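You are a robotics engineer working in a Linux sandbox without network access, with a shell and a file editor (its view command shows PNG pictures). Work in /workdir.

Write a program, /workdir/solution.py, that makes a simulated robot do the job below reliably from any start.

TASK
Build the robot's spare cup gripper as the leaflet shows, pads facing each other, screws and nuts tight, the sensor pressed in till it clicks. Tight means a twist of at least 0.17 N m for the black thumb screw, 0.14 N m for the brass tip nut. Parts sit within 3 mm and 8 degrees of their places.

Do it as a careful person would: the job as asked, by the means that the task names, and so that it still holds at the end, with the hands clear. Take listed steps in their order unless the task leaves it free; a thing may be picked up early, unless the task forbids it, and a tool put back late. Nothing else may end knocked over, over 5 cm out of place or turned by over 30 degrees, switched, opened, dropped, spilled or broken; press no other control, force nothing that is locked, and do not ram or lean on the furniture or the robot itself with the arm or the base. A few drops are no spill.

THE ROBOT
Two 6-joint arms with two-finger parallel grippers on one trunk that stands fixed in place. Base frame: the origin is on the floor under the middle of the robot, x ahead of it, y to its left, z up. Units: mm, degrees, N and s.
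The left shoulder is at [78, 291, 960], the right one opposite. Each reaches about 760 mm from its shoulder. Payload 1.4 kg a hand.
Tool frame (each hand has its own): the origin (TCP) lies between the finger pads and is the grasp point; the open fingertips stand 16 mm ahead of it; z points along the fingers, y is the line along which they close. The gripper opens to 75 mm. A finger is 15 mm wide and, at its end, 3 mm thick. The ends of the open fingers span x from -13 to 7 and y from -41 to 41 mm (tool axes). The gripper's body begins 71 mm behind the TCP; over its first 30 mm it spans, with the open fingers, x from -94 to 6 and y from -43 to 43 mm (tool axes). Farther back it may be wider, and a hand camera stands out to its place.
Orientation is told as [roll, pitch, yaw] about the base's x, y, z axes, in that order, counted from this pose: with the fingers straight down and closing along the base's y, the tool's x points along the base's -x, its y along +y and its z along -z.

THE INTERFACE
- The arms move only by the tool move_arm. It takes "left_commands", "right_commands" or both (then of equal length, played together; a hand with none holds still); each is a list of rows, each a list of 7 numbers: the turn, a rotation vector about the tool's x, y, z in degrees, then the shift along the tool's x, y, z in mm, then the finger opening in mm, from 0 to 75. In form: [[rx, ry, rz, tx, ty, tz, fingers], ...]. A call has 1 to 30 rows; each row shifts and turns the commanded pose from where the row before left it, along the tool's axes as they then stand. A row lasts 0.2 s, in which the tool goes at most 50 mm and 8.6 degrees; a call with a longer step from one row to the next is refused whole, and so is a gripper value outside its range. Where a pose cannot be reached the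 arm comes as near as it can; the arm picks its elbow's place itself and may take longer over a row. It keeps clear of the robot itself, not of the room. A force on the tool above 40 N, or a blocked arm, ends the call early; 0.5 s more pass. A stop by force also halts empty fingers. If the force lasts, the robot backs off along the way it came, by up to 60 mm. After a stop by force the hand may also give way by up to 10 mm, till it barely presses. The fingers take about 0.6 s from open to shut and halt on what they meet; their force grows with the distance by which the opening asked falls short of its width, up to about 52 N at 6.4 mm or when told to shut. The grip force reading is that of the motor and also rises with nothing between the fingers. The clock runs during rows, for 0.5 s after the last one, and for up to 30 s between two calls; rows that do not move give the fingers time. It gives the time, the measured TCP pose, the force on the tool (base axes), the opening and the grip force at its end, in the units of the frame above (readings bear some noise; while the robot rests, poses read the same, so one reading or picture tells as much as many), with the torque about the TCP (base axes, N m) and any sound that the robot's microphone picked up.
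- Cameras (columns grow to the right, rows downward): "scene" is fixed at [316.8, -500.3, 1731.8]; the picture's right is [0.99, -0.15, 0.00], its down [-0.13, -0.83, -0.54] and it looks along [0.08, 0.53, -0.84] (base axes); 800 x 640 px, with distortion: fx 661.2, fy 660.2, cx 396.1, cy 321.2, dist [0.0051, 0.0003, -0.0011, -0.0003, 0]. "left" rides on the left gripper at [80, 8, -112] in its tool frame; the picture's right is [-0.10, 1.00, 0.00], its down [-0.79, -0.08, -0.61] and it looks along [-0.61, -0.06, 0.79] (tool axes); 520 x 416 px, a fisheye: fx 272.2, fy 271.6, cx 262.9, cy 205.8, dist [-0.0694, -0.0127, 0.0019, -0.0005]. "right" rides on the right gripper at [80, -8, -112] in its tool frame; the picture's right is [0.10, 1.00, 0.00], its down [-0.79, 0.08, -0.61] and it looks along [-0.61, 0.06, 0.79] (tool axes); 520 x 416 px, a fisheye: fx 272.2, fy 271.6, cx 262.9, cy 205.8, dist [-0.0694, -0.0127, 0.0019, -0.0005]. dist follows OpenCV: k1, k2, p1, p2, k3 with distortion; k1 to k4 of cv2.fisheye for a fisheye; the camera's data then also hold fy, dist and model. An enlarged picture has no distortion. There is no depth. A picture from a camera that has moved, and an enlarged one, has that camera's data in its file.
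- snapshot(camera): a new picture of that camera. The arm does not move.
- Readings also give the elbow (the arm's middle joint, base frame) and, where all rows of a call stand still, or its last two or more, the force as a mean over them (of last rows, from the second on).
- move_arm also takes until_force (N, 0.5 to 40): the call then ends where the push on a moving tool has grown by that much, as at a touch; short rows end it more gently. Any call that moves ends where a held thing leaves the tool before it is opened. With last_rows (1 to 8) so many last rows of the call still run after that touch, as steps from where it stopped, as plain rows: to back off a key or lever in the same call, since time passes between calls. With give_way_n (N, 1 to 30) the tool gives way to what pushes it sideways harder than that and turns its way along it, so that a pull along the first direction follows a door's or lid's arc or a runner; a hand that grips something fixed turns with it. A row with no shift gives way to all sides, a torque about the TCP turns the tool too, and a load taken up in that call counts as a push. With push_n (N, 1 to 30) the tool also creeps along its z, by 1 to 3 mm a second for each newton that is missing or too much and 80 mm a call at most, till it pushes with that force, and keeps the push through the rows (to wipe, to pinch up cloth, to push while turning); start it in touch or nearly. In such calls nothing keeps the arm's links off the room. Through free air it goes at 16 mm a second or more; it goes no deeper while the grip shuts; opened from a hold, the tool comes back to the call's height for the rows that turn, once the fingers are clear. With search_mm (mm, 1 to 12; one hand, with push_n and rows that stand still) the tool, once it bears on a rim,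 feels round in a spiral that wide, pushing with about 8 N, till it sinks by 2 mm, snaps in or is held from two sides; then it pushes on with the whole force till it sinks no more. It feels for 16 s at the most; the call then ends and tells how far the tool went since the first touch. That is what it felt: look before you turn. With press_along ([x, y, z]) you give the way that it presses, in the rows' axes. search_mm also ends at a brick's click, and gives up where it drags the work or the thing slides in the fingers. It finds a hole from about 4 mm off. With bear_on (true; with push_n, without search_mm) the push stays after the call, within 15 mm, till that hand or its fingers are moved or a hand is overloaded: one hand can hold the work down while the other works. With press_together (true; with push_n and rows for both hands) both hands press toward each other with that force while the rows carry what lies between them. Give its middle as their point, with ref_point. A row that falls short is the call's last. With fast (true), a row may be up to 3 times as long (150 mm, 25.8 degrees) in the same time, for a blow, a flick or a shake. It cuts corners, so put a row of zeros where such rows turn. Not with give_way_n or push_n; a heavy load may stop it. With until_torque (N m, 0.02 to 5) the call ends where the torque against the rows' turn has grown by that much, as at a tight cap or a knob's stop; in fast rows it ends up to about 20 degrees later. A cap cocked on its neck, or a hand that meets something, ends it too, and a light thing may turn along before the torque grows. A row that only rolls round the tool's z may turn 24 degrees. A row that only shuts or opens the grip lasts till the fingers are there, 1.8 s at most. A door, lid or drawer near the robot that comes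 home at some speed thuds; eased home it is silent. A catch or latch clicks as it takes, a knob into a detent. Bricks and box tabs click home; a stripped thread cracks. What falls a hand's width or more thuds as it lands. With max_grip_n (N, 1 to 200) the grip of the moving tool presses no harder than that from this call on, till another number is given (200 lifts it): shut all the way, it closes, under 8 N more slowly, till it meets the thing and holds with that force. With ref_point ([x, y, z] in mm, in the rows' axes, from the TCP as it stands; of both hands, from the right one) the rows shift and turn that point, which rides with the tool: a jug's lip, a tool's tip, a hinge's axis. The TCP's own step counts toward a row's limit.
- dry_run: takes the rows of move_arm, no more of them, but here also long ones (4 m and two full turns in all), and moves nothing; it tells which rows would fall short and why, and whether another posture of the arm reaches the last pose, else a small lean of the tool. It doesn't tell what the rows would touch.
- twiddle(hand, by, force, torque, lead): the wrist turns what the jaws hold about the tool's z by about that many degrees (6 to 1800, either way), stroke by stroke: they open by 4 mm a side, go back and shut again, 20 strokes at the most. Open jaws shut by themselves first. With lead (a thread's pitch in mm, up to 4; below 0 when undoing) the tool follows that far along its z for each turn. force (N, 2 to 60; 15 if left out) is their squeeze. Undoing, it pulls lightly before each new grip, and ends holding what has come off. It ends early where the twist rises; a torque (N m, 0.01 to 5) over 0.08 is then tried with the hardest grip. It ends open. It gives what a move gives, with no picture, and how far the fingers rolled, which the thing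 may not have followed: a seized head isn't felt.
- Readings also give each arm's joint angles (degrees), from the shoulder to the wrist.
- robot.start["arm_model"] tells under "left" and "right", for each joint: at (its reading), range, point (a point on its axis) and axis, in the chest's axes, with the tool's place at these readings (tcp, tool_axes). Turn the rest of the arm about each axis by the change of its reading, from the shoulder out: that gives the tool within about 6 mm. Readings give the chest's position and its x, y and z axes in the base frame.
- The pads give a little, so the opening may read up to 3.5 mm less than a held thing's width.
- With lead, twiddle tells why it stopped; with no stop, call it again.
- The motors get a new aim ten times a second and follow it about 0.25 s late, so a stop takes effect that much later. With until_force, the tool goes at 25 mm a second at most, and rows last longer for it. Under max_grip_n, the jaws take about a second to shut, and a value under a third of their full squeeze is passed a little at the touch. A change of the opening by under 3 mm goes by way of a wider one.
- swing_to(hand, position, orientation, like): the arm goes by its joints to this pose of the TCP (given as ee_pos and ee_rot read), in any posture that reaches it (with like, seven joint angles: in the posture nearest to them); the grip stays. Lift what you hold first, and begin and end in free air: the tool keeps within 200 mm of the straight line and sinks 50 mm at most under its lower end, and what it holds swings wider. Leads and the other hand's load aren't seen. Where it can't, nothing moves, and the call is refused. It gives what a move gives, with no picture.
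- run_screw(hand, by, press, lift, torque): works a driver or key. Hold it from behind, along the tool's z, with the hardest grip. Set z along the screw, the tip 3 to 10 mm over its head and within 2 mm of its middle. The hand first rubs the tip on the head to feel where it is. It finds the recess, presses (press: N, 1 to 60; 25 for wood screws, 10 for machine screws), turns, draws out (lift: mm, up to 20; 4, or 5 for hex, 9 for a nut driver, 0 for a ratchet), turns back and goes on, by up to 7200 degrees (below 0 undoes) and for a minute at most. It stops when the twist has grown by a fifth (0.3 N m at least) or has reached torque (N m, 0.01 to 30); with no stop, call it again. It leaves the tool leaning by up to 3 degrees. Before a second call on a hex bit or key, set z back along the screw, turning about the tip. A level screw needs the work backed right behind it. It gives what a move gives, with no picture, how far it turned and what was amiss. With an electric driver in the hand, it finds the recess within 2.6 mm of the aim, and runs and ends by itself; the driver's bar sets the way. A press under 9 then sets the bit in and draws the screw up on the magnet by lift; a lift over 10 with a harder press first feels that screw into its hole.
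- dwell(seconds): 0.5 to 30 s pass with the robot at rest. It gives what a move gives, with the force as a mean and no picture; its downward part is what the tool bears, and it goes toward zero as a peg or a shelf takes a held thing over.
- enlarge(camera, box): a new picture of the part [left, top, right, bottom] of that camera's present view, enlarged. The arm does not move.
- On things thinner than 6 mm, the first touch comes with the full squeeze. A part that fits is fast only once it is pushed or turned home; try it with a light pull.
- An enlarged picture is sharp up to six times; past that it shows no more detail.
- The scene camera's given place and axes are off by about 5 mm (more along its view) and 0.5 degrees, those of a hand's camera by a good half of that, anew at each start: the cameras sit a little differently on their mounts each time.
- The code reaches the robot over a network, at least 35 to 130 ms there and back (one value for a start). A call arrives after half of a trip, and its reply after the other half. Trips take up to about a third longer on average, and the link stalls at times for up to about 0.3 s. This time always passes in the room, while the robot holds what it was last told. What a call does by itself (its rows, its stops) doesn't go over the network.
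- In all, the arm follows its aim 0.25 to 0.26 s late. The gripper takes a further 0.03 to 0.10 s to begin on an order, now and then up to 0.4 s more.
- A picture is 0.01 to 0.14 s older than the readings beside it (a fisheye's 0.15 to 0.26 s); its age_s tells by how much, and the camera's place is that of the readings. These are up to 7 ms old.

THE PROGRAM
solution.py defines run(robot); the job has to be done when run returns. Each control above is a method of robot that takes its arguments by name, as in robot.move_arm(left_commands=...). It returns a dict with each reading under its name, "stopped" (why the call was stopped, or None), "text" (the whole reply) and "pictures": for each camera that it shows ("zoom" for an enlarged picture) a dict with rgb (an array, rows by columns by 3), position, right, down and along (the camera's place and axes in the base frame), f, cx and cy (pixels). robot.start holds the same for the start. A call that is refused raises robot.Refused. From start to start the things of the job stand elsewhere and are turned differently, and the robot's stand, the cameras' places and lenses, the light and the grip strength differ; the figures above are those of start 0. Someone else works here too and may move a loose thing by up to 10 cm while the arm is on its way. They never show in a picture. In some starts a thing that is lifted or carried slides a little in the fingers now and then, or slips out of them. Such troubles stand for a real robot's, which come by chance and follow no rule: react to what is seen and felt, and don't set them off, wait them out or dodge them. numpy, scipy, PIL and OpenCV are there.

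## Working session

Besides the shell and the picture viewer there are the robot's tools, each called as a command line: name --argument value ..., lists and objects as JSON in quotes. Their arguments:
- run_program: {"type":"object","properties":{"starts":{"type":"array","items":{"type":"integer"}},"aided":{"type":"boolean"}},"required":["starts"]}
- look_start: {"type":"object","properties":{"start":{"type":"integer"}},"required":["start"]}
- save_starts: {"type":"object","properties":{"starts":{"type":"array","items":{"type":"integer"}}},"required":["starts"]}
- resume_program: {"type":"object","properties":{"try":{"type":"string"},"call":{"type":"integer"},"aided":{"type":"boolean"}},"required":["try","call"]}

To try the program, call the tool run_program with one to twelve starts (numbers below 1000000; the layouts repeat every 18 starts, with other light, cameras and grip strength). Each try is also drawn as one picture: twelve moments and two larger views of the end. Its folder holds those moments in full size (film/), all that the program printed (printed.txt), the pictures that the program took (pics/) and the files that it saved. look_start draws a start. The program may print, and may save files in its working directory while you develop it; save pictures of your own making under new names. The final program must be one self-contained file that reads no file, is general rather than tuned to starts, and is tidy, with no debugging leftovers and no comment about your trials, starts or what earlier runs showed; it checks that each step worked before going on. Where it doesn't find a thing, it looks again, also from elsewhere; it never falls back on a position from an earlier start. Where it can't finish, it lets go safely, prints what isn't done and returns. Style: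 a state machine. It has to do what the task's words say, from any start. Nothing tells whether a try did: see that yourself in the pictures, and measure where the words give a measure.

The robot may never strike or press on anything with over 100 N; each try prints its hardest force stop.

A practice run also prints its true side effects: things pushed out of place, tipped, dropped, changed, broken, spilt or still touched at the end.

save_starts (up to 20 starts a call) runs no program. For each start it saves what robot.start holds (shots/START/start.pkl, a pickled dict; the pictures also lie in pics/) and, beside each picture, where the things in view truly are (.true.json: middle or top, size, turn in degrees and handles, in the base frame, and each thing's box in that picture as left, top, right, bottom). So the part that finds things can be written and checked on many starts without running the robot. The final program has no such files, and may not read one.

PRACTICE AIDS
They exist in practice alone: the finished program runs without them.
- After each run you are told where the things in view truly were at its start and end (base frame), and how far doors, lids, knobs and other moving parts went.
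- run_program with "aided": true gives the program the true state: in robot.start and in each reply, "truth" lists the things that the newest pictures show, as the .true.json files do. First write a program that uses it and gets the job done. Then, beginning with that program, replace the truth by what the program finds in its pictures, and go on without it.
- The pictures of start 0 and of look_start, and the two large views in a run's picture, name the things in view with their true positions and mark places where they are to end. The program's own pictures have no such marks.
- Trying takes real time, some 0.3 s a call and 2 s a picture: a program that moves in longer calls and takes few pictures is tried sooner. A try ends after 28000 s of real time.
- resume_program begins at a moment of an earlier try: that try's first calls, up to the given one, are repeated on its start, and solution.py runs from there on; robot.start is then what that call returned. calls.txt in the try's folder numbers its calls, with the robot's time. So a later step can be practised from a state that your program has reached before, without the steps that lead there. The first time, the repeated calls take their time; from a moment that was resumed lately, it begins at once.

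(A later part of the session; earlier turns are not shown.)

```bash
cd /workdir; cat src/m8_finder.py src/m9_plan.py
```

```text
from m7_cell import *


# ----------------------------------------------------------------------------
# Finding loose things: patches of odd colour on the bench, matched first by silhouette, then by edges
# ----------------------------------------------------------------------------

DEBUG=0
def paint(mask, shape, pixels):
    """Fill in the silhouette of a shape, given the pixels of its corners."""
    pixels, first = np.clip(pixels * 8, -1e5, 1e5).round().astype(np.int32), 0
    for points, _ in shape.blocks:
        cv2.fillConvexPoly(mask, cv2.convexHull(pixels[first:first + len(points)]), 1, shift=3)
        first += len(points)
    return mask


def widened(mask, reach):
    size = 2 * int(np.ceil(reach)) + 1
    return cv2.dilate(mask.astype(np.uint8), cv2.getStructuringElement(cv2.MORPH_ELLIPSE, (size, size))) > 0


class Scan:
    """Where a view shows something on the bench that no known thing accounts for."""

    def __init__(self, cell, view, spot):
        self.cell, self.view = cell, view
        self.scale = min(1.0, view.mm_per_pixel(spot) / 0.7)
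        self.mm = view.mm_per_pixel(spot) / self.scale
        small = cv2.resize(view.tone, None, fx=self.scale, fy=self.scale, interpolation=cv2.INTER_AREA)
        red, green, blue = np.log(cv2.GaussianBlur(small, (0, 0), 0.6) + 4).transpose(2, 0, 1)
        colours = np.dstack([red - green, green - blue, green])
        self.size = green.shape
        ground = view.at_height(self.enlarged(np.indices(self.size)[::-1].transpose(1, 2, 0)), TABLE)
        ground = apply(inv(cell.housing), ground)[..., :2]
        self.open = ((ground > BENCH.min(0)) & (ground < BENCH.max(0))).all(-1)
        board = np.zeros(self.size, bool)
        for shape, frame, _ in cell.blockers() + [(s, view.camera @ place, g) for s, place, g in view.screens]:
            if shape is BOARD.shape:
                board = self.silhouette(shape, frame)
            else:
                self.cover(shape, frame)
        bare = colours[self.open & ~board] if (self.open & ~board).any() else colours[0]
        colours -= np.median(bare[bare[:, 2] < np.percentile(bare[:, 2], 25) + 0.4], axis=0)
        wood = np.median(colours[board], axis=0)[:2] if board.any() else np.ones(2)
        woody = np.clip(colours[..., :2] @ wood / (wood @ wood), 0, 1.3) * widened(board, 5 / self.mm)
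        self.odd = np.clip((norm(colours[..., :2] - woody[..., None] * wood) - 0.11) / 0.05, -1, 1)
        self.hue, self.tone = np.degrees(np.arctan2(colours[..., 1], colours[..., 0])), colours[..., 2]
        if "board" not in cell.fixtures:
            self.odd = np.maximum(self.odd, np.clip((self.tone - 0.45) / 0.1, -1, 1))

    def enlarged(self, pixels):
        return (pixels + 0.5) / self.scale - 0.5

    def project(self, points):
        return (self.view.project(points) + 0.5) * self.scale - 0.5

    def silhouette(self, shape, frame):
        return paint(np.zeros(self.size, np.uint8), shape, self.project(apply(frame, shape.corners()))) > 0

    def cover(self, shape, frame):
        self.open &= ~widened(self.silhouette(shape, frame), (4 if shape.ball()[1] > 100 else 2) / self.mm)

    def patches(self):
        """Masks of the unexplained patches, the largest first."""
        odd = cv2.morphologyEx((self.open & (self.odd > 0.5)).astype(np.uint8), cv2.MORPH_OPEN, np.ones((2, 2)))
        count, labels = cv2.connectedComponents(widened(odd, 2 / self.mm).astype(np.uint8))
        areas = np.bincount(labels[odd > 0], minlength=count) * self.mm ** 2
        return [(labels == k) & (odd > 0) for k in np.argsort(-areas) if areas[k] > 45]

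    def extent(self, patch):
        """Points round whatever makes a patch."""
        pixels = self.enlarged(cv2.convexHull(cv2.findNonZero(patch.astype(np.uint8))).reshape(-1, 2))
        return self.view.at_height(pixels, TABLE + 10)

    def evidence(self, kind, where=...):
        """From 1 where a pixel has the colour of this kind to -1 where it shows bare table."""
        hue, stray, darkest, lightest = kind.colour
        odd, tone = self.odd[where], self.tone[where]
        likely = (np.abs(wrap(self.hue[where] - hue)) < stray) & (tone > darkest) & (tone < lightest)
        dark = np.clip(-tone / 0.4 - 0.7, 0, 1.5 if kind.colour is BLACK else 1)
        plain = odd * (1 - dark) * (0.4 if kind.colour is STEEL else 1)
        return (np.where(odd > 0, odd * likely, plain) * self.open[where]).astype(np.float32)

    def suggests(self, kind, patch):
        """Whether enough of a patch has the colour of a kind."""
        area = (self.evidence(kind, patch) > 0).sum()
        return area > 0.2 * patch.sum() and area * self.mm ** 2 > 0.05 * kind.shape.ball()[1] ** 2

    def guesses(self, kind, patch):
        """For each way that a kind can lie: how much of a patch it accounts for, and its likeliest poses."""
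        evidence = self.evidence(kind)
        rows, columns = np.nonzero(patch & (evidence > 0))
        centre, radius = kind.shape.ball()
        middle = np.array([columns.mean(), rows.mean()])
        coarse = max(1.0, radius / self.mm / 32)
        half = int(1.25 * radius / self.mm / coarse)
        reach = int(min(0.7 * radius / self.mm + 0.2 * max(np.ptp(rows), np.ptp(columns)), 80 / self.mm) / coarse)
        window = cv2.warpAffine(cv2.GaussianBlur(evidence, (0, 0), 0.4 * coarse),
                                np.c_[np.eye(2) / coarse, half + reach - middle / coarse], (2 * (half + reach) + 1,) * 2)
        for rest, _ in kind.rests:
            height, matches = apply(rest, centre)[2], []
            footing = self.footing(middle, height, kind)
            for yaw in kind.yaws(rest, 15 / max(1, radius // 28, kind.turns // 2)):
                pixels = (self.project(apply(flat(*footing, yaw) @ rest, kind.shape.corners())) - middle) / coarse + half
                template = paint(np.zeros((2 * half + 1,) * 2, np.float32), kind.shape, pixels)
                _, match, _, shift = cv2.minMaxLoc(cv2.matchTemplate(window, template, cv2.TM_CCORR))
                if match > 0.2 * template.sum():
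                    matches.append((match * coarse ** 2, yaw, middle + np.subtract(shift, reach) * coarse))
            matches.sort(key=lambda entry: -entry[0])
            if matches:
                yield matches[0][0], kind, [flat(*self.footing(pixel, height, kind), yaw) @ rest
                                            for match, yaw, pixel in matches[:12] if match > 0.85 * matches[0][0]]

    def footing(self, pixel, height, kind):
        """Where a thing stands whose middle shows at this pixel, so high over its foot."""
        for level in self.cell.levels(kind):
            x, y, _ = self.view.at_height(self.enlarged(pixel), level + height)
            if self.cell.level_at((x, y), kind) >= level:
                return x, y, level

    def identify(self, patch, kinds):
        """The part that makes a patch, or None."""
        guesses = [guess for kind in kinds if self.suggests(kind, patch) for guess in self.guesses(kind, patch)]
        best, merit = None, 0.0
        for match, kind, frames in guesses:
            if all(match > (0.85 if other is kind else 0.55) * rival for rival, other, _ in guesses):
                found = self.cell.fit_resting(kind, frames, self.view, 5.0)
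                found.score -= 0.07 * (tilt_of(found.frame) > 20)
                worth = (found.score - 0.3) * np.sqrt(found.count) * match
                if DEBUG: print(kind.name,round(match),round(tilt_of(found.frame)),round(yaw_of(found.frame)),round(found.score,2),found.count,round(worth))
                if found.score > 0.4 and worth > merit:
                    best, merit = Part(kind, found.frame, found.score), worth
        return best

    def parts(self, kinds, extent):
        """Add to the cell the parts that show within these points, and return them."""
        wanted = np.zeros(self.size, np.uint8)
        cv2.fillConvexPoly(wanted, cv2.convexHull(self.project(extent).round().astype(np.int32)), 1)
        found = []
        while patches := [patch for patch in self.patches() if wanted[patch].mean() > 0.3]:
            part = self.identify(patches[0], kinds)
            if part:
                found.append(part)
                self.cell.add(part)
                self.cover(part.kind.shape, part.frame)
            if not part or self.open[patches[0]].mean() > 0.9:
                self.open &= ~patches[0]
        return found


def survey(cell, look, area, kinds):
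    """Look at an area, then closely at each odd patch in it, and add what is recognised to the cell."""
    wide = Scan(cell, look(area), area.mean(0))
    for patch in wide.patches():
        if (patch & wide.open).sum() * wide.mm ** 2 < 45 or not any(wide.suggests(kind, patch) for kind in kinds):
            continue
        extent = wide.extent(patch)
        close = Scan(cell, look(extent, 35), extent.mean(0))
        for part in close.parts(kinds, extent):
            wide.cover(part.kind.shape, part.frame)
from m8_finder import *


# ----------------------------------------------------------------------------
# Planning: which arm holds a part how, and where it sets it down on the way if one hold will not do
# ----------------------------------------------------------------------------

class Hold:
    """A way to hold a kind of part: the tool's pose in the part's frame."""

    def __init__(self, kind, tool, width, cost):
        self.kind, self.tool, self.width, self.cost = kind, tool, width, cost

    def fits(self):
        return all(clearance(shape, self.tool, self.kind.shape, np.eye(4), 3) > 0.5
                   for shape in (jaws_shape(self.width + 3), wrist_shape()))


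@functools.lru_cache(None)
def holds_of(kind):
    holds = []
    for point, heading, width, depths in kind.grips:
        for side, pitch, depth in itertools.product((0,) if kind.round else (0, 180), range(-170, 181, 10), depths):
            tool = flat(*point, heading + side) @ spin(y=pitch) @ pose(axes=FINGERS_DOWN) @ flat(z=depth - 16)
            cost = 0.25 * (depths[0] - depth) + 0.03 * norm(np.subtract(point, kind.grips[0][0]))
            holds.append(Hold(kind, tool, width, cost))
    return holds


class Move:
    """One arm takes a part from one pose to another, which is a seat or a place on the table."""

    def __init__(self, part, arm, hold, start, end, seat, cost):
        self.part, self.arm, self.hold, self.start, self.end, self.seat, self.cost = part, arm, hold, start, end, seat, cost


class Planner:
    """A graph of places and of holds by an arm; an edge is a tool pose, checked for room only when it is wanted."""

    RELAY = 2.5
    SIDE_ROOM = 6

    def __init__(self, cell, kind, seats):
        self.cell, self.kind, self.holds = cell, kind, holds_of(kind)
        self.parts, self.seats = cell.loose(kind), seats
        self.edges = []
        self.places = [self.levelled(part.frame) for part in self.parts]
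        self.places += [shifted(seat.frame(cell.housing), UP * release_height(kind)) for seat in seats]
        self.ends = len(self.places)
        self.connect(range(len(self.parts)), 0.5, 60)
        self.connect(range(len(self.parts), self.ends), 1.0, seats[0].entries[0] + 25)

    def levelled(self, frame):
        """A round part's pose, turned about its axis so that the jaws close level if it lies."""
        lying = self.kind.round and abs(frame[2, 2]) < 0.9
        return frame @ flat(yaw=np.degrees(np.arctan2(frame[2, 1], frame[2, 0]))) if lying else frame

    def connect(self, numbers, care, rise, extra=0.0):
        """Add the edges of some places at which the part lies alike."""
        hold_tools = np.array([hold.tool for hold in self.holds])
        hold_costs = np.array([hold.cost for hold in self.holds])
        local = self.kind.alike[:, None] @ hold_tools[None]
        for number in numbers:
            place = self.places[number]
            heights = place[2] @ local
            alike, hold = np.nonzero((heights[..., 2] < -0.25) & (np.abs(heights[..., 1]) < 0.35))
            lowest = [(heights[alike, hold] @ raised(shape.corners(), 1).T).min(1) for shape in (jaws_shape(20), wrist_shape())]
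            clear = (lowest[0] > TABLE + 0.5) & (lowest[1] > TABLE + 6)
            alike, hold = alike[clear], hold[clear]
            tools = place @ local[alike, hold]
            for index, arm in enumerate(self.cell.arms):
                cost = care * self.cell.strain(arm, tools, rise) + hold_costs[hold] / 2 + extra + 0.01
                self.edges.append(np.c_[np.full(len(hold), number), 2 * hold + index, alike, cost, 0 * hold][cost < 50])

    def add_relays(self):
        """Add free spots on the table, with every steady way for the part to lie there."""
        radius = norm(apply(self.kind.rests[0][0], self.kind.shape.corners())[:, :2]).max()
        pillar = Shape("pillar")
        pillar.block(circle(radius, count=12), 0, 40)
        spots = apply(self.cell.housing, grid(span(420, 30), np.arange(-150, 160 - radius, 30), (-HOUSING_HEIGHT,)))
        spots = np.vstack([spots] + [np.r_[part.centre()[:2], TABLE] for part in self.parts])
        rooms = np.array([min(clearance(pillar, pose(spot), *thing, 30) for thing in self.cell.standing(*self.near(spot)))
                          for spot in spots])
        left, right = (norm((spots - arm.chain.base)[:, :2]) for arm in self.cell.arms)
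        wishes = [np.maximum(left, right)] + [np.abs(far - wish) + 0.2 * norm(spots - self.cell.housing[:3, 3])
                                              for far in (left, right) for wish in (270, 400, 520)]
        for spot in spots[np.unique([np.argmin(wish - 5 * rooms + 1e4 * (rooms < 10)) for wish in wishes])]:
            for rest, tipping in self.kind.rests:
                if tipping > 12:
                    first = len(self.places)
                    self.places += [flat(*spot, yaw) @ rest for yaw in self.kind.yaws(rest, 20)]
                    self.connect(range(first, len(self.places)), 0.5, 60, self.RELAY / 2 + (rest[2, 2] < 0.9) + 10 / tipping)

    def near(self, spot):
        return [part for part in self.parts if norm((part.centre() - spot)[:2]) < 1]

    def crowding(self, number, arm, hold, frame):
        """What it costs that the hand has little room at a place."""
        if not hold.fits:
            return np.inf
        tool, room = frame @ hold.tool, 8.0
        left_out = self.near(apply(frame, self.kind.shape.ball()[0]))
        seated = len(self.parts) <= number < self.ends
        wide = hold.width + (self.SIDE_ROOM if seated else 2 * self.SIDE_ROOM)
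        for rise, opening in ((0, wide), (0, hold.width), (12, wide), (30, wide), (55, wide)):
            raised_tool = shifted(tool, UP * rise)
            room = min(self.cell.room([(jaws_shape(opening), raised_tool)], room, *left_out, floor=False),
                       self.cell.room([(wrist_shape(), raised_tool)], room + 5, *left_out) - 5)
            if room < 0.8:
                return np.inf
        return 3 / room - 3 / 8

    def best(self):
        """The first move on the cheapest way from a part to a seat, or None."""
        edges = np.vstack(self.edges)
        self.edges = [edges]
        count, (place, node, alike) = len(self.places), edges[:, :3].astype(int).T
        for _ in range(1500):
            reach, carried = np.full(count, np.inf), np.full(2 * len(self.holds), np.inf)
            reach[len(self.parts):self.ends] = 0
            for _ in range(1 if count == self.ends else 3):
                np.minimum.at(carried, node, np.where(place < len(self.parts), np.inf, reach[place] + edges[:, 3]))
                np.minimum.at(reach, place, carried[node] + edges[:, 3])
            first = at = int(np.argmin(reach[:len(self.parts)]))
            if reach[at] == np.inf:
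                break
            way = []
            while reach[at] > 0:
                way.append(np.argmin(np.where(place == at, carried[node] + edges[:, 3], np.inf)))
                onward = (node == node[way[-1]]) & (place >= len(self.parts))
                way.append(np.argmin(np.where(onward, reach[place] + edges[:, 3], np.inf)))
                at = place[way[-1]]
            frames = [self.places[place[k]] @ self.kind.alike[alike[k]] for k in way]
            if edges[way, 4].all():
                seat = self.seats[at - len(self.parts)] if len(way) == 2 else None
                hold, index = divmod(node[way[0]], 2)
                return Move(self.parts[first], self.cell.arms[index], self.holds[hold], *frames[:2], seat, reach[first])
            for k, frame in zip(way, frames):
                if not edges[k, 4]:
                    edges[k, 3:] += self.crowding(place[k], self.cell.arms[node[k] % 2], self.holds[node[k] // 2], frame), 1
        return None


def release_height(kind):
    """The cover is held deeper than it is thick, so it slides down its dowels by itself at the last."""
    return 6.0 if kind is COVER else 0.0


def plan(cell, seats):
    planner = Planner(cell, seats[0].kind, seats)
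    move = planner.best()
    if move is None or move.cost > Planner.RELAY + 1.5:
        planner.add_relays()
        move = planner.best() or move
    return move


def plan_strokes(cell, seat):
    """The arm, the tool's pose in the seat's frame and the clockwise stroke from it that turn a screw or nut soonest."""
    frame, angles, best = seat.frame(cell.housing), np.arange(0, -720, -10.0), (np.inf, None)
    for hold in holds_of(seat.kind):
        if hold.tool[2, 2] > -0.7 or not hold.fits:
            continue
        tools = orbit(frame @ hold.tool, frame[:3, 3], angles)
        roomy = [cell.room([(jaws_shape(hold.width + 9), tool), (wrist_shape(), tool)], 4, seat.part) >= 3.5 for tool in tools[:36]]
        for arm in cell.arms:
            joints, spare = arm.chain.inverse(tools)
            smooth = np.abs(np.diff(joints, axis=0, prepend=joints[:1])).max(1) < 30
            for elbow in (60, 45, 30):
                usable = np.tile(roomy, 2) & smooth & (spare > 9) & (joints[:, 2] > elbow) & (cell.strain(arm, tools, 30) < np.inf)
                for first, last in np.flatnonzero(np.diff(np.r_[0, usable, 0])).reshape(-1, 2):
                    stroke = angles[first] - angles[last - 1]
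                    cost = 110 / (stroke + 1e-3) + (60 - elbow) / 50 + 1 + hold.tool[2, 2] + hold.cost / 3 + 0.2 * (arm is not cell.working)
                    if stroke > 20 and cost < best[0]:
                        best = cost, (arm, hold, inv(frame) @ tools[first], stroke)
    return best[1]
```

```bash
cd /workdir; cat src/ma_skills.py
```

```text
from m9_plan import *
def log(*a): pass


# ----------------------------------------------------------------------------
# Carrying out one move
# ----------------------------------------------------------------------------

class Handling:
    def __init__(self, cell, move):
        self.cell, self.move = cell, move
        self.arm, self.part, self.kind, self.hold, self.seat = move.arm, move.part, move.part.kind, move.hold, move.seat
        self.group = [(self.kind.shape, np.eye(4))]

    # Picking up

    def grip_pose(self, rise=0.0):
        """The tool's pose for the planned hold, on the part as it was last seen."""
        seen = self.kind.nearest(self.part.frame, self.move.start)
        axes = flat(yaw=yaw_of(seen @ inv(self.move.start))) @ self.move.start @ self.hold.tool
        return pose((seen @ self.hold.tool)[:3, 3] + UP * rise, axes[:3, :3])

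    def headroom(self, tool):
        """How far the tool has to rise till its fingertips are over the part."""
        return self.part.corners()[:, 2].max() - apply(tool, jaws_shape(self.hold.width).corners())[:, 2].min()

    def recognise(self):
        """Look anew at whatever lies where the part is thought to be."""
        cell, part = self.cell, self.part
        view = self.arm.view(part.corners(), 60 if self.kind is DOWEL else 30)
        if self.kind is not DOWEL:
            cell.parts.remove(part)
            around = part.centre() + grid((-45, 45), (-45, 45), (0,))
            kinds = [kind for kind in KINDS if kind is not DOWEL and (cell.loose(kind) or cell.lacking(kind))]
            for seen in Scan(cell, view, part.centre()).parts(kinds, np.vstack([around, part.corners()])):
                if norm(seen.centre() - part.centre()) > 15:
                    raise Setback("the %s has been moved" % seen.kind.name)
                if seen.kind is not self.kind or gap(self.kind.nearest(seen.frame, part.frame), part.frame)[1] > 10:
                    raise Setback("the %s lies otherwise than was thought" % seen.kind.name)
                cell.parts.remove(seen)
                part.frame = seen.frame
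            cell.parts.append(part)
        if not self.refit(view, 12 if self.kind is DOWEL else 8):
            cell.parts.remove(part)
            raise Setback("the %s is not where it was seen" % self.kind.name)

    def refit(self, view, reach):
        part, group = self.part, list(self.group)
        blockers = self.cell.blockers(part)
        if self.cell.level_at(part.centre(), DOWEL) > TABLE:
            group.append((BOARD.shape, inv(part.frame) @ self.cell.fixtures["board"][1]))
            blockers = [blocker for blocker in blockers if blocker[0] is not BOARD.shape]
        slack = slack_about(part.frame, pose(part.centre()), (reach, reach, 1.0 if reach > 5 else 0.2, 0.5, 0.5, 3))
        found = search([view], group, [part.frame], reach, slack, blockers)
        if found.score > 0.4:
            part.frame = found.frame
            if len(group) > 1:
                self.cell.fixtures["board"] = BOARD.shape, found.frame @ group[1][1]
        return found.score > 0.4

    def holding(self):
        return max(1.2, self.hold.width - 5) < self.arm.opening < self.hold.width + 2

    def pick(self):
        arm, part = self.arm, self.part
        lift = self.headroom(self.grip_pose()) + 16
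        arm.travel(self.grip_pose(lift), self.hold.width + 2 * Planner.SIDE_ROOM)
        self.recognise()
        arm.settle(self.grip_pose(lift - 10), 1.5)
        arm.settle(self.grip_pose(4), 1.0)
        self.refit(arm.view(part.corners(), 25 if self.kind is DOWEL else 8), 4)
        arm.settle(self.grip_pose())
        astray = step_of(inv(arm.tool()) @ self.kind.nearest(part.frame, self.move.start) @ self.hold.tool)
        log('astray', astray)
        arm.set_jaws(0, max_grip_n=200)
        if not self.holding():
            arm.set_jaws(self.hold.width + 2 * Planner.SIDE_ROOM)
            arm.shift(UP * lift)
            raise Setback("the jaws did not close on the %s" % self.kind.name)
        arm.held, arm.grasp = part, step(astray * (1, 0, 1, 0, 1, 0)) @ inv(self.hold.tool)
        arm.rise(30, 4.0)
        self.check_held()

    def check_held(self):
        if not self.holding():
            raise Setback("the %s slipped out of the jaws" % self.kind.name)

    # Looking at the held part

    def held_frame(self):
        return self.arm.tool() @ self.arm.grasp

    def sight_held(self, views, reach):
        """Find the part between the jaws, in which it may have slid or swung."""
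        arm, tool = self.arm, self.arm.tool()
        pivot = tool @ flat(z=10)
        blockers = self.cell.blockers(self.part)
        slack = slack_about(self.held_frame(), pivot, (reach / 3, 0.4, reach / 3, 0.7, reach / 2, 1.5))
        found = fit(views, self.group, self.held_frame(), slack, blockers, (8, 4))
        if found.score < 0.45 and found.count > 25:
            frames = [pivot @ spin(y=pitch) @ inv(pivot) @ self.held_frame() for pitch in span(30, 6)]
            slack = slack_about(self.held_frame(), pivot, (4, 0.6, 4, 1, 6, 2))
            rival = search(views, self.group, frames, 8, slack, blockers, level=False, keep=3)
            if rival.score > found.score + 0.12 and rival.count > 0.6 * found.count:
                found = rival
        if found.score > 0.33:
            log('grasp change', step_of(inv(pivot) @ found.frame @ inv(self.held_frame()) @ pivot))
            arm.grasp = inv(tool) @ found.frame
        return found.score > 0.33

    def sight(self, reach=2.0):
        """Measure anew where the hand, the held part and its seat are."""
        self.check_held()
        views = self.cell.sight_seat(self.arm, self.seat, apply(self.held_frame(), self.kind.shape.corners()), reach)
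        return self.sight_held(views, reach)

    # Putting in

    def goal(self):
        return self.kind.nearest(self.seat.frame(self.cell.housing), self.move.end)

    def foot(self):
        """The end of the part that goes in first, in its own frame."""
        return UP * self.kind.height * (self.move.end[2, 2] < 0)

    def offset(self):
        return apply(self.held_frame(), self.foot()) - apply(self.goal(), self.foot())

    def tool_for(self, height, aside=(0.0, 0.0)):
        return shifted(self.goal(), (*aside, height)) @ inv(self.arm.grasp)

    def bring(self, height, within, aside=(0.0, 0.0)):
        corners = self.kind.shape.corners()
        leading = corners[np.abs(corners[:, 2] - self.foot()[2]) < 1]
        self.arm.settle(self.tool_for(height, aside), within, 4, apply(self.arm.grasp, leading), 4.0)

    def sink(self, height, pace=1.5, aside=(0.0, 0.0)):
        self.arm.steer(self.tool_for(height, aside), pace, free=False, until_force=16)
        self.check_held()

    def enter(self, entry):
        """Get past one opening or pin: hover over it, dip, and look whether the part went in."""
        self.bring(entry + 3, 1.0)
        for attempt in range(12):
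            aside = min(0.2 * max(attempt - 1, 0), 1.4) * turn(UP * 137 * attempt)[:2, 0]
            for _ in range(3):
                self.sight()
                log('align', self.offset(), turn_of((self.held_frame() @ inv(self.goal()))[:3, :3]))
                close = norm(self.offset()[:2] - aside) < 1.2
                self.bring(entry + 1.8, 0.7, aside)
                if close:
                    break
            self.sink(entry - 5, aside=aside)
            self.sight()
            log('DIP', attempt, entry, step_of(inv(self.goal()) @ self.held_frame()), self.arm.force)
            if self.offset()[2] < entry - (3.2 if self.seat.fastened else 1.6):
                return
            self.arm.steer(self.tool_for(entry + 2), free=False, rest=0)
        raise Setback("the %s does not go in" % self.kind.name)

    def insert(self):
        arm, bottom = self.arm, release_height(self.kind)
        arm.travel(self.tool_for(self.seat.entries[0] + 14))
        self.sight(5.0)
        self.cell.heard = ""
        for entry in self.seat.entries:
            self.enter(entry)
        self.sink(bottom - (0 if bottom else 1.0) if self.seat.fastened else self.seat.entries[-1] - 7, 3.0)
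        log('SUNK', self.offset(), arm.force)
        if self.kind is RACK or self.seat.base:
            self.centre_rack()

    def centre_rack(self):
        """A rack slides easily; bring it back to its place by the part that the hand holds."""
        arm, along = self.arm, self.cell.housing[:3, 0]
        for _ in range(5):
            arm.relax()
            self.sight()
            astray = (apply(self.held_frame(), self.foot()) - self.seat.home(self.cell.housing)[:3, 3]) @ along
            log('centre', astray)
            if abs(astray) < 0.9:
                break
            arm.steer(shifted(arm.tool(), -along * (astray + np.sign(astray) * 0.5)), 2.0, free=False)

    def click_in(self):
        """Press harder step by step till the catch is heard. Jaws that may bear on the cover take hold higher up."""
        arm = self.arm
        for _ in range(3):
            joints = arm.joints
            for force in (0, 10, 17, 24):
                if force:
                    arm.press(joints, force)
                if "snap" in self.cell.heard or "click" in self.cell.heard:
                    return
            arm.relax()
            frame = self.held_frame()
            arm.set_jaws(self.hold.width + Planner.SIDE_ROOM)
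            arm.rise(3.0)
            arm.set_jaws(0)
            arm.grasp = inv(arm.tool()) @ frame
            self.sight()
        raise Setback("the %s does not click" % self.kind.name)

    def release(self):
        arm = self.arm
        arm.relax()
        self.part.frame, arm.held = self.held_frame(), None
        arm.set_jaws(self.hold.width + Planner.SIDE_ROOM)
        arm.rise(self.headroom(arm.tool()) + 12)

    def give_up_part(self):
        """The part has fallen: it has to be found anew."""
        self.cell.parts.remove(self.part)
        self.arm.held = None
        self.arm.set_jaws(self.hold.width + Planner.SIDE_ROOM)

    def put_back(self):
        if self.seat and norm(self.offset()[:2]) < 15:
            self.arm.relax()
            self.arm.rise(max(self.seat.entries[0] + 12 - self.offset()[2], 1), 3.0)
        self.set_down(self.move.start)

    def set_down(self, end):
        """Lay the part down, to be taken up again in another way."""
        arm = self.arm
        arm.travel(shifted(end, UP * 25) @ inv(arm.grasp))
        self.check_held()
        self.sight_held([arm.view(apply(self.held_frame(), self.kind.shape.corners()))], 4.0)
        arm.settle(shifted(end, UP * 7) @ inv(arm.grasp), 1.5)
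        arm.shift(UP * -14, 1.0, until_force=4)
        self.release()


class Winding:
    """Turns a screw or nut down, stroke by stroke, till the jaws slip on it: their squeeze sets the twist."""

    PITCH = 1.0
    TIGHT = 0.2

    def __init__(self, cell, seat, arm, hold, tool, stroke):
        self.cell, self.seat, self.arm, self.hold, self.first, self.stroke = cell, seat, arm, hold, tool, stroke
        self.height = (seat.part.frame - seat.frame(cell.housing))[2, 3]
        self.wide = hold.width + 9

    def axis(self):
        return self.seat.frame(self.cell.housing)[:3, 3]

    def tool(self, angle, rise=0.0):
        tool = self.seat.frame(self.cell.housing) @ self.first
        return orbit(shifted(tool, UP * (self.height + rise)), self.axis(), [angle])[0]

    def sight(self):
        part = self.seat.part
        views = self.cell.sight_seat(self.arm, self.seat, part.corners(), 5.0)
        found = search_along(views, [(part.kind.shape, np.eye(4))], self.seat.frame(self.cell.housing),
                             np.outer(np.arange(-1, 12, 0.25), UP), (0.5, 0.5, 2, 1, 1, 1), self.cell.blockers(part))
        log('HEIGHT', self.height, step_of(inv(self.seat.frame(self.cell.housing)) @ found.frame), found.score)
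        if found.score > 0.35:
            part.frame = found.frame
            self.height = max(0.0, (found.frame[:3, 3] - self.axis())[2])

    def approach(self):
        arm = self.arm
        arm.travel(self.tool(0, 22), self.wide)
        self.sight()
        arm.settle(self.tool(0, 9), 1.0)
        arm.settle(self.tool(0), 1.0)

    def wind(self):
        arm, squeeze, readings = self.arm, 24, []
        for count in range(int(11 * 360 / self.stroke) + 4):
            arm.circle(self.tool(0, -0.6), self.axis(), -self.stroke, 0, max_grip_n=squeeze)
            if abs(arm.opening + 1.5 - self.hold.width) > 3:
                break
            readings.append(arm.torque[2])
            twists = np.array(readings[-2:]) - np.clip(np.median(readings), 0.02, 0.07)
            self.height = max(0.0, self.height - self.PITCH * self.stroke / 360)
            log('WIND', count, squeeze, round(self.height, 1), arm.torque, arm.force)
            if count and twists.min() > 0.15 and twists.mean() > self.TIGHT:
                return True
            squeeze += 6 * (twists[-1] > 0.1)
            arm.circle(self.tool(-self.stroke), self.axis(), self.stroke, self.wide, max_grip_n=200)
            arm.settle(self.tool(0), 2.0, 2)
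        return False

    def withdraw(self):
        self.arm.relax()
        self.arm.set_jaws(self.wide, max_grip_n=200)
        self.arm.rise(22)
```

```bash
cd /workdir; cat src/mb_job.py; cat dev/harness.py dev/rs.sh dev/lg.sh dev/ed.py dev/off.py dev/sf.py dev/emu.py dev/t_plan.py dev/t_find.py
```

```text
from ma_skills import *


# ----------------------------------------------------------------------------
# The job as a state machine: each state returns the next one
# ----------------------------------------------------------------------------

class Job:
    def __init__(self, robot):
        self.cell = Cell(robot)
        self.steps = leaflet_steps()
        self.handling = None
        self.setbacks = 0

    def run(self, state=None):
        state = state or self.locate
        while state:
            try:
                state = self.enter(state)
            except (Setback, self.cell.robot.Refused) as trouble:
                print("Setback:", trouble)
                log("SETBACK", trouble)
                self.setbacks += 1
                state = self.recover if self.setbacks < 4 else None

    def enter(self, state):
        return state()

    def locate(self):
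        """Find the housing and the leaflet, moving the arms out of the scene camera's way as needed."""
        cell = self.cell
        for heading in (-45, -100, -15):
            for arm in cell.arms:
                arm.parked[0] = heading
                cell.park(arm)
            if cell.find_housing():
                break
        else:
            raise Setback("the housing is not to be seen")
        for arm in cell.arms:
            arm.parked = cell.parking(arm)
            cell.park(arm)
        cell.find_leaflet()
        return self.take_stock

    def take_stock(self):
        cell = self.cell
        wanted = lambda: [kind for kind in KINDS if cell.lacking(kind) > 0]
        for arm in cell.arms:
            cell.park(arm)
        if "board" not in cell.fixtures:
            survey(cell, cell.scene_view, cell.area(-560, 560), [BOARD, COVER])
        kinds = wanted()
        for x in (-380, 0, 380):
            survey(cell, cell.scene_view, cell.area(x - 200, x + 200), kinds)
        cell.prune()
        for x, y in [(x, y) for x in (0, -200, 200, -400, 400) for y in (-90, 90)]:
            if not wanted():
                break
            spot = apply(cell.housing, (x, y, -HOUSING_HEIGHT))
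            arm = cell.look_down_on(spot)
            if arm:
                survey(cell, arm.view, spot + grid((-130, 130), (-130, 130), (0,)), wanted())
                cell.prune()
        log('stock', [(p.kind.name, p.frame[:2, 3].round(), int(tilt_of(p.frame)), round(p.score, 2)) for p in cell.loose()])
        return self.choose

    def choose(self):
        cell = self.cell
        seats = next((free for step in self.steps if (free := [seat for seat in step if not seat.part])), None)
        if not seats:
            return self.finish
        if not cell.loose(seats[0].kind):
            raise Setback("no %s is in sight" % seats[0].kind.name)
        move = plan(cell, seats)
        if move is None:
            raise Setback("no arm can bring the %s to its seat" % seats[0].kind.name)
        log('PLAN', move.part.kind.name, move.arm.side, 'cost %.1f' % move.cost, 'lean', 180 - tilt_of(move.end @ move.hold.tool), move.seat is not None)
        if not move.arm.calibrated:
            cell.calibrate(move.arm)
        self.handling = Handling(cell, move)
        return self.pick

    def pick(self):
        self.handling.pick()
        return self.insert if self.handling.seat else self.relay

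    def relay(self):
        self.handling.set_down(self.handling.move.end)
        return self.choose

    def insert(self):
        self.handling.insert()
        return self.click if self.handling.kind is SENSOR else self.let_go

    def click(self):
        self.handling.click_in()
        self.handling.seat.fastened = True
        return self.let_go

    def tighten(self):
        seat = next(seat for step in self.steps for seat in step if seat.part and not seat.fastened)
        strokes = plan_strokes(self.cell, seat)
        if strokes is None:
            raise Setback("no arm can turn the %s" % seat.kind.name)
        log('STROKES', strokes[0].side, 180 - tilt_of(strokes[2]), strokes[3])
        winding = Winding(self.cell, seat, *strokes)
        if not winding.arm.calibrated:
            self.cell.calibrate(winding.arm)
        winding.approach()
        tight = winding.wind()
        winding.withdraw()
        winding.sight()
        if not tight or winding.height > 1.5:
            raise Setback("the %s is not tight" % seat.kind.name)
        seat.fastened = True
        return self.choose

    def let_go(self):
        handling = self.handling
        handling.release()
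        part, seat = handling.part, handling.seat
        height = handling.offset()[2] * 0 if seat.fastened else (part.frame - seat.frame(self.cell.housing))[2, 3]
        part.seat, seat.part, part.frame = seat, part, shifted(seat.frame(self.cell.housing), UP * height)
        self.setbacks = 0
        if not seat.fastened:
            return self.tighten
        views = self.cell.sight_seat(handling.arm, seat, part.corners())
        found = fit(views, handling.group, part.frame, np.array([2, 2, 2, 2, 2, 4.0]), self.cell.blockers(part))
        log('SEATED', part.kind.name, round(found.score, 2), step_of(inv(seat.home(self.cell.housing)) @ found.frame))
        return self.choose

    def recover(self):
        """Free the hand, whatever went wrong, and see what lies where now."""
        handling = self.handling
        if handling and handling.arm.held:
            if handling.holding():
                return self.put_back
            handling.give_up_part()
        self.cell.prune()
        return self.take_stock if any(self.cell.lacking(kind) > 0 for kind in KINDS) else self.choose

    def put_back(self):
        self.handling.put_back()
        return self.choose

    def finish(self):
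        for arm in self.cell.arms:
            self.cell.park(arm)


def run(robot):
    Job(robot).run()
"""Dev-only logging round the program: wraps robot calls and fits."""
import sys,os,time,pickle,inspect
os.environ.setdefault('OMP_NUM_THREADS','1')
import numpy as np,cv2
np.set_printoptions(precision=2,suppress=True,linewidth=200)
LOG=None; S=dict(n=0,clock=0,pic=0,t0=time.time(),depth=0)
def log(*a):
    global LOG
    if LOG is None: LOG=open('log.txt','w')
    print('%4d %6.1f'%(S['n'],S['clock']),*a,file=LOG,flush=True)
def caller(k=2,n=3):
    out=[]; f=sys._getframe(k)
    while f and len(out)<n:
        nm=f.f_code.co_name
        if nm not in('call','play','w','<listcomp>','<genexpr>','<lambda>','run','slide','shift','call2','sw2','steer'): out.append(nm)
        f=f.f_back
    return '<'.join(out)
class Spy:
    def __init__(s,robot): s._r=robot; s.start=robot.start; s.Refused=robot.Refused; s.last=robot.start
    def __getattr__(s,name):
        fn=getattr(s._r,name)
        def w(**kw):
            S['n']+=1
            try: r=fn(**kw)
            except s.Refused as e: log('REFUSED',name,e); raise
            S['clock']=r.get('clock',S['clock']); s.last=r
            if name in('enlarge','snapshot'):
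                S['pic']+=1
                for p in r['pictures'].values(): p['n']=S['n']; p['cam']=kw['camera']
                return r
            h=kw.get('hand') or ('left' if 'left_commands' in kw else 'right')
            extra=[l for l in r['text'].split('\n') if l and not l.startswith(('left_','right_','chest','clock')) and 'joints allow' not in l]
            o={k:v for k,v in kw.items() if 'commands' not in k}
            log(' ',h[0],name if name!='move_arm' else len(kw[h+'_commands']),caller(2,2),np.array(r[h+'_ee_pos']),'F',np.array(r[h+'_force']),'T',np.array(r[h+'_wrist_torque']),'op',r[h+'_opening'],r[h+'_gripper_force'],o or '',' | '.join(extra))
            return r
        return w
def install(M,save=True):
    """M: list of modules sharing the names."""
    m0=M[0]; init=m0.View.__init__
    def vinit(self,picture,*a,**k): init(self,picture,*a,**k); self.n=picture.get('n',0); self.cam=picture.get('cam','?')
    m0.View.__init__=vinit
    def wrapfit(fn,name):
        sig=inspect.signature(fn)
        def w(*a,**k):
            S['depth']+=1; t=time.time()
            try: F=fn(*a,**k)
            finally: S['depth']-=1
            if S['depth']==0 and not S.get('quiet'):
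                b=sig.bind(*a,**k); b.apply_defaults(); A=b.arguments; fr=A['frame'] if 'frame' in A else min(A['frames'],key=lambda f:m0.gap(f,F.frame)[1])
                nm=A['group'][0][0].name; d=np.r_[F.frame[:3,3]-fr[:3,3],m0.turn_of(F.frame[:3,:3]@fr[:3,:3].T)]
                log('   fit',nm,caller(2,2),[(v.cam[0],v.n) for v in A['views']],'score %.2f n %d'%(F.score,F.count),'d',d,'%.2fs'%(time.time()-t))
                if save:
                    rec=dict(name=nm,who=caller(2,3),views=[dict(n=v.n,cam=v.cam,camera=v.camera,f=v.f,centre=v.centre,screens=[(s.name,p,g,s.blocks if s.name in('arm','jaws') else None) for s,p,g in v.screens],px=m0.Outline(v,A['group'],F.frame,A['blockers'],6).pixels(F.frame).astype(np.float32)) for v in A['views']],group=[(s.name,p) for s,p in A['group']],frame=F.frame,start=fr,slack=A['slack'],score=F.score,info=F.information,blockers=[(s.name,p,g) for s,p,g in A['blockers']])
                    with open('fits.pkl','ab') as f: pickle.dump(rec,f)
            return F
        return w
    for name in('fit','search'):
        w=wrapfit(getattr(m0,name),name)
        for m in M:
            if hasattr(m,name): setattr(m,name,w)
def mods():
    import glob,importlib
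    sys.path.insert(0,'/workdir/src')
    return [importlib.import_module(os.path.basename(f)[:-3]) for f in sorted(glob.glob('/workdir/src/m*.py'))][::-1]

def drive(robot,resume=None,stop=None,hook=None):
    """Run the job with logging and checkpoints. resume: run folder whose checkpoint at this clock is loaded."""
    import glob,traceback
    M=mods(); install(M); m=M[0]; spy=Spy(robot)
    for x in M: x.log=log
    fixed={'robot':spy}
    for k in m.KINDS+[m.BOARD]: fixed['k'+k.name]=k; fixed['s'+k.name]=k.shape
    for s in (m.HOUSING,m.CRADLE,m.LEAFLET): fixed['s'+s.name]=s
    ids={id(v):k for k,v in fixed.items()}
    class P(pickle.Pickler):
        def persistent_id(s,o): return ids.get(id(o))
    class U(pickle.Unpickler):
        def persistent_load(s,k): return fixed[k]
    def enter(job,state):
        h=job.handling; nm=state.__name__; kind=h.kind.name if h and nm not in('choose','take_stock') else ''
        log('STATE',nm,kind,'real %.0f'%(time.time()-S['t0']))
        for lens in [job.cell.lens]+[a.lens for a in job.cell.arms]: lens['rgb']=np.zeros(np.shape(lens['rgb'])[:2]+(0,))
        with open('ck_%d_%.1f.pkl'%(S['n'],S['clock']),'wb') as f: P(f).dump((job,nm,S['n']))
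        if stop and stop(job,nm,kind): return None
        return state()
    m.Job.enter=enter; state=None
    QF=open('q.txt','w'); call=m.Cell.call; sw=m.Cell.sight_work
    def call2(cell,name,**k):
        r=call(cell,name,**k)
        for a in cell.arms:
            if a.side+'_commands' in k: print('m',S['n'],a.side,*a.chain.inverse(a.reading)[0][0].round(3),*a.chain.inverse(a.aim)[0][0].round(3),*a.force,*a.torque,file=QF,flush=True)
        return r
    def sw2(cell,arm,views,*a):
        ok=sw(cell,arm,views,*a)
        if ok: print('s',S['n'],arm.side,*arm.chain.inverse(arm.reading)[0][0].round(3),*arm.chain.inverse(arm.tool())[0][0].round(3),*(arm.tool()-arm.reading)[:3,3].round(2),file=QF,flush=True)
        return ok
    m.Cell.call=call2; m.Cell.sight_work=sw2
    if robot.start.get('clock',1)>0:
        job,nm,S['n']=U(open(glob.glob('/workdir/runs/%s/ck_%d_*.pkl'%resume)[0],'rb')).load(); state=getattr(job,nm)
        for a in job.cell.arms:
            if a.side+'_ee_pos' in robot.start: a.read(robot.start)
    else: job=m.Job(spy)
    try: hook(job,m) if hook else job.run(state)
    except Exception: log(traceback.format_exc()); print(traceback.format_exc()[-600:])
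    print('seated',sum(bool(s.part) for st in job.steps for s in st),'real %.0f'%(time.time()-S['t0']))
#!/bin/bash
# rs.sh RUNFOLDER CALL 'stop expression'
cat > /workdir/solution.py <<F
import sys; sys.path.insert(0,'/workdir/dev')
from harness import *
def run(robot): drive(robot,resume=('$1',${2:-0}),stop=lambda job,nm,kind: ${3:-False})
F
#!/bin/bash
# lg.sh 012s0 from to [grep pattern]
d=$(ls -d /workdir/runs/${1/s/_start})
awk -v a=$2 -v b=$3 '$1>=a && $1<=b' $d/log.txt | grep -E "${4:-.}" | sed -E 's/ T \[[^]]*\]//; s/ +/ /g; s/\[ /[/g; s/ \]/]/g; s/ [0-9.]+s$//; s/'"'"'//g; s/^ ?([0-9]+) [0-9.]+ /\1 /' | cut -c1-${W:-170}
import glob
def path(k): return glob.glob('/workdir/src/%s*.py'%k)[0]
def edit(k,*pairs):
    p=path(k); s=open(p).read()
    for a,b in zip(pairs[::2],pairs[1::2]):
        assert s.count(a)==1,(p,a,s.count(a))
        s=s.replace(a,b)
    open(p,'w').write(s)
def redef(k,name,text):
    """Replace the def called name (first match) by text."""
    import re
    p=path(k); L=open(p).read().split('\n')
    i=[n for n,l in enumerate(L) if re.match(r'\s*(def|class) %s\\b'.replace('\\\\','\\')%name,l)][0]; ind=len(L[i])-len(L[i].lstrip()); j=i+1
    while j<len(L) and (not L[j].strip() or len(L[j])-len(L[j].lstrip())>ind): j+=1
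    while not L[j-1].strip(): j-=1
    if not text: j+=1
    L[i:j]=text.strip('\n').split('\n') if text else []
    open(p,'w').write('\n'.join(L))
"""Load a checkpoint offline; replay recorded pictures."""
from util import *
import glob,json,harness
from sf import picmap,rundir,fits
M=harness.mods(); m=M[0]
class Rep:
    class Refused(Exception): pass
    def __init__(s,run): s.pm=picmap(run); s.n=0
    def pic(s,n):
        f=s.pm[n]; j=json.load(open(f[:-4]+'.json')); j['rgb']=cv2.imread(f)[...,::-1].copy(); return j
    def enlarge(s,camera,box):
        s.n=min(k for k in s.pm if k>s.n); return dict(text='',stopped=None,pictures=dict(zoom=s.pic(s.n)))
def load(a,n):
    run=rundir(a); R=Rep(run); fixed={'robot':R}
    for k in m.KINDS+[m.BOARD]: fixed['k'+k.name]=k; fixed['s'+k.name]=k.shape
    for s in (m.HOUSING,m.CRADLE,m.LEAFLET): fixed['s'+s.name]=s
    class U(pickle.Unpickler):
        def persistent_load(s,k): return fixed[k]
    fs=sorted(glob.glob(run+'/ck_*.pkl'),key=lambda f:int(f.split('ck_')[1].split('_')[0]))
    f=[f for f in fs if int(f.split('ck_')[1].split('_')[0])<=n][-1]
    job,nm,R.n=U(open(f,'rb')).load(); return job,nm,R
SH={k.name:k.shape for k in m.KINDS+[m.BOARD]}; SH.update({s.name:s for s in (m.HOUSING,m.CRADLE,m.LEAFLET,m.platform_shape(),m.wrist_shape())})
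def refit_data(a,n,name=None):
    """The recorded fits that use picture n: views, group, start frame, slack, blockers, result."""
    run=rundir(a); R=Rep(run); out=[]
    for r in fits(run):
        if any(v['n']==n for v in r['views']) and name in (None,r['name']): out.append(revive(r,R))
    return out
def revive(r,R):
    V=[]
    for v in r['views']:
        sc=[]
        for nm,p,g,b in v['screens']:
            if b is None: s=SH[nm]
            else: s=m.Shape(nm); s.blocks=b
            sc.append((s,p,g))
        V.append(m.View(R.pic(v['n']),v['camera'],sc)); V[-1].n=v['n']
    return dict(r,views=V,group=[(SH[s],p) for s,p in r['group']],blockers=[(SH[s],p,g) for s,p,g in r['blockers']])
def over(v,group,frame,blockers=(),im=None,col=(0,255,0),sp=6,z=1):
    im=cv2.resize(v.rgb[...,::-1],None,fx=z,fy=z,interpolation=cv2.INTER_CUBIC) if im is None else im
    for p in m.Outline(v,group,frame,blockers,sp).pixels(frame): cv2.circle(im,tuple(int(((c+.5)*z-.5)*16) for c in p),14,col,-1,cv2.LINE_AA,4)
    return im
def up(im): return np.ascontiguousarray(im[::-1,::-1]) if im.shape[0]==im.shape[1] else im
"""show fits: sf.py RUN cols size n1 n2 ... (call numbers, or a:b ranges); prefix r = raw"""
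import sys,pickle,glob,cv2,numpy as np
from mont import mont
def fits(run):
    out=[]
    try:
        with open(run+'/fits.pkl','rb') as f:
            while True: out.append(pickle.load(f))
    except (EOFError,FileNotFoundError,pickle.UnpicklingError): pass
    return out
def picmap(run):
    calls=[l.split() for l in open(run+'/calls.txt')]
    ns=[int(c[0]) for c in calls if c[3] in('enlarge','snapshot')]
    fs=[f for f in sorted(glob.glob(run+'/pics/*.png'),key=lambda f:int(f.split('/')[-1].split('_')[0])) if not f.split('/')[-1].startswith('000_')]
    return dict(zip(ns[len(ns)-len(fs):],fs))
def rundir(a): return sorted(glob.glob('/workdir/runs/'+a.replace('s','_start') +('' if 's' in a else '_*')))[0]
if __name__=='__main__':
    run=rundir(sys.argv[1]); pm=picmap(run); F=fits(run); ims=[]; labs=[]
    for a in sys.argv[4:]:
        raw=a[0]=='r'; a=a.lstrip('r')
        ns=[n for n in pm if int(a.split(':')[0])<=n<=int(a.split(':')[-1])]
        for n in ns:
            im=cv2.imread(pm[n]); lab=str(n); last={}
            for r in F:
                for v in r['views']:
                    if v['n']==n: last[r['name']]=(r,v)
            for k,(r,v) in enumerate(last.values()):
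                lab+=' %s %.2f'%(r['name'],r['score'])
                if not raw:
                    for p in v['px']: cv2.circle(im,(int(p[0]*16),int(p[1]*16)),14,[(0,255,0),(255,0,255),(0,255,255),(255,255,0)][k%4],-1,cv2.LINE_AA,4)
            ims.append(np.ascontiguousarray(im[::-1,::-1]) if im.shape[0]==im.shape[1] else im); labs.append(lab)
    mont(ims,int(sys.argv[2]),'/workdir/view/m.png',int(sys.argv[3]),labs)
"""Offline stand-in for the scene camera, from mosaics."""
from util import *
import m7_cell
class Emu:
    class Refused(Exception): pass
    def __init__(s,run):
        s.d=d=pickle.load(open(f'/workdir/runs/{run}/data.pkl','rb')); s.start=dict(d['start']); s.start.update(d['last']); s.n=0; s.log=[]
    def enlarge(s,camera,box):
        P=[v['pic'] for v in s.d['views']]; w=P[0]; H,W=w['rgb'].shape[:2]
        k=min(W/(box[2]-box[0]),H/(box[3]-box[1])); c=np.array([box[0]+box[2],box[1]+box[3]])/2
        f=w['f']*k; cx,cy=(np.array([w['cx'],w['cy']])-c)*k+[W/2,H/2]
        out=np.zeros((H,W,3),np.uint8)
        for p in (P if k>1.05 else P[:1]):
            r=f/p['f']; im=p['rgb'] if r>0.7 else cv2.GaussianBlur(p['rgb'],(0,0),0.4/r)
            A=np.array([[r,0,cx-.5-(p['cx']-.5)*r],[0,r,cy-.5-(p['cy']-.5)*r]])
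            if A[0,2]>W or A[1,2]>H or A[0,2]+W*r<0 or A[1,2]+H*r<0: continue
            cv2.warpAffine(im,A,(W,H),out,cv2.INTER_LINEAR,cv2.BORDER_TRANSPARENT)
        s.n+=1; s.log.append(out)
        return dict(text='',stopped=None,pictures=dict(zoom=dict(rgb=out,f=f,cx=cx,cy=cy)))
from emu import *
from m9_plan import *
from truths import things
for st in map(int,sys.argv[1:]):
    R=Emu('011_start%d'%st); cell=Cell(R); t=time.time()
    cell.housing=R.d['housing']; cell.eye=R.d['eye']; cell.fixtures['housing']=HOUSING,cell.housing
    F=pickle.load(open('dev/found_%d.pkl'%st,'rb'))
    for n,s in dict(board=BOARD.shape,leaflet=LEAFLET,cradle=CRADLE).items(): cell.fixtures[n]=s,F['fixtures'][n]
    K={k.name:k for k in KINDS}; cell.parts=[Part(K[n],f,1) for n,f in F['parts']]
    for a in cell.arms: a.parked=cell.parking(a)
    print('==',st,[a.parked[0] for a in cell.arms]); out=[]
    for stp in leaflet_steps():
        for _ in range(7):
            seats=[s for s in stp if not s.part]
            if not seats: break
            t=time.time(); m=plan(cell,seats) if cell.loose(seats[0].kind) else None
            if m is None:
                out.append('NONE '+seats[0].kind.name+str(len(cell.loose(seats[0].kind)))); s=seats[0]; s.part=Part(s.kind,s.frame(cell.housing),1); s.part.seat=s; cell.parts.append(s.part); continue
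            q=[m.arm.chain.inverse(f@m.hold.tool)[0][0] for f in (m.start,m.end)]
            ln=[int(np.sign(-(f@m.hold.tool)[2,0])*(180-tilt_of(f@m.hold.tool))) for f in (m.start,m.end)]
            out.append('%s%s %s c%.1f lean%d/%d el%d/%d%s'%('' if m.seat else '*',m.part.kind.name.split()[-1],m.arm.side[0],m.cost,*ln,q[0][2],q[1][2],' %.0fs'%(time.time()-t) if time.time()-t>2 else ''))
            m.part.frame=m.end
            if m.seat: m.seat.part=m.part; m.part.seat=m.seat; m.part.frame=m.seat.frame(cell.housing)
    print('; '.join(out))
from emu import *
from m8_finder import *
from truths import things
ims=[];labs=[]
for st in map(int,sys.argv[1:]):
    R=Emu('011_start%d'%st); cell=Cell(R); t=time.time()
    cell.housing=R.d['housing']; cell.eye=R.d['eye']; cell.fixtures['housing']=HOUSING,cell.housing
    ok=cell.find_leaflet()
    area=lambda x0,x1: apply(cell.housing,grid((x0,x1),(-220,190),(-70,-20)))
    survey(cell,cell.scene_view,area(-560,560),[BOARD,COVER])
    for x in (-380,0,380): survey(cell,cell.scene_view,area(x-200,x+200),[k for k in KINDS if k is not DOWEL])
    print(st,'leaf',ok,'board','board' in cell.fixtures,'pics',R.n,'%.1fs'%(time.time()-t))
    T=things(st%18); left=list(cell.parts); out=[]
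    for th in T:
        c=np.array(th['centre']); p=min(left,key=lambda p:norm(p.centre()-c)) if left else None
        nm=th['name'].split()[-1]
        if p is None or norm(p.centre()-c)>22: out.append('MISS '+nm); continue
        left.remove(p); k=p.kind
        dy=0 if k.round else wrap(yaw_of(p.frame)+180-th['yaw'],360/k.turns)
        if k.name.split()[-1]!=nm or abs(tilt_of(p.frame)-th['tilt'])>10 or (abs(dy)>6 and th['tilt']<5): out.append('BAD %s as %s tilt %d dy %d %.2f'%(nm,k.name,tilt_of(p.frame),dy,p.score))
        elif 0<p.score<0.65: out.append('low %s %.2f'%(nm,p.score))
    print('   ',out,'extra',[(p.kind.name,int(tilt_of(p.frame)),round(p.score,2)) for p in left])
    v=cell.scene_view(area(-520,480)); v.screens=(); im=bgr(v)
    for s,f in cell.standing():
        if s.paths: draw(v,[(s,np.eye(4))],f,im,spacing=3)
    ims.append(im); labs.append(st)
    pickle.dump(dict(fixtures={k:f for k,(s,f) in cell.fixtures.items()},parts=[(p.kind.name,p.frame) for p in cell.parts]),open('dev/found_%d.pkl'%st,'wb'))
mont(ims,min(len(ims),2),'view/m.png',None,labs)
```

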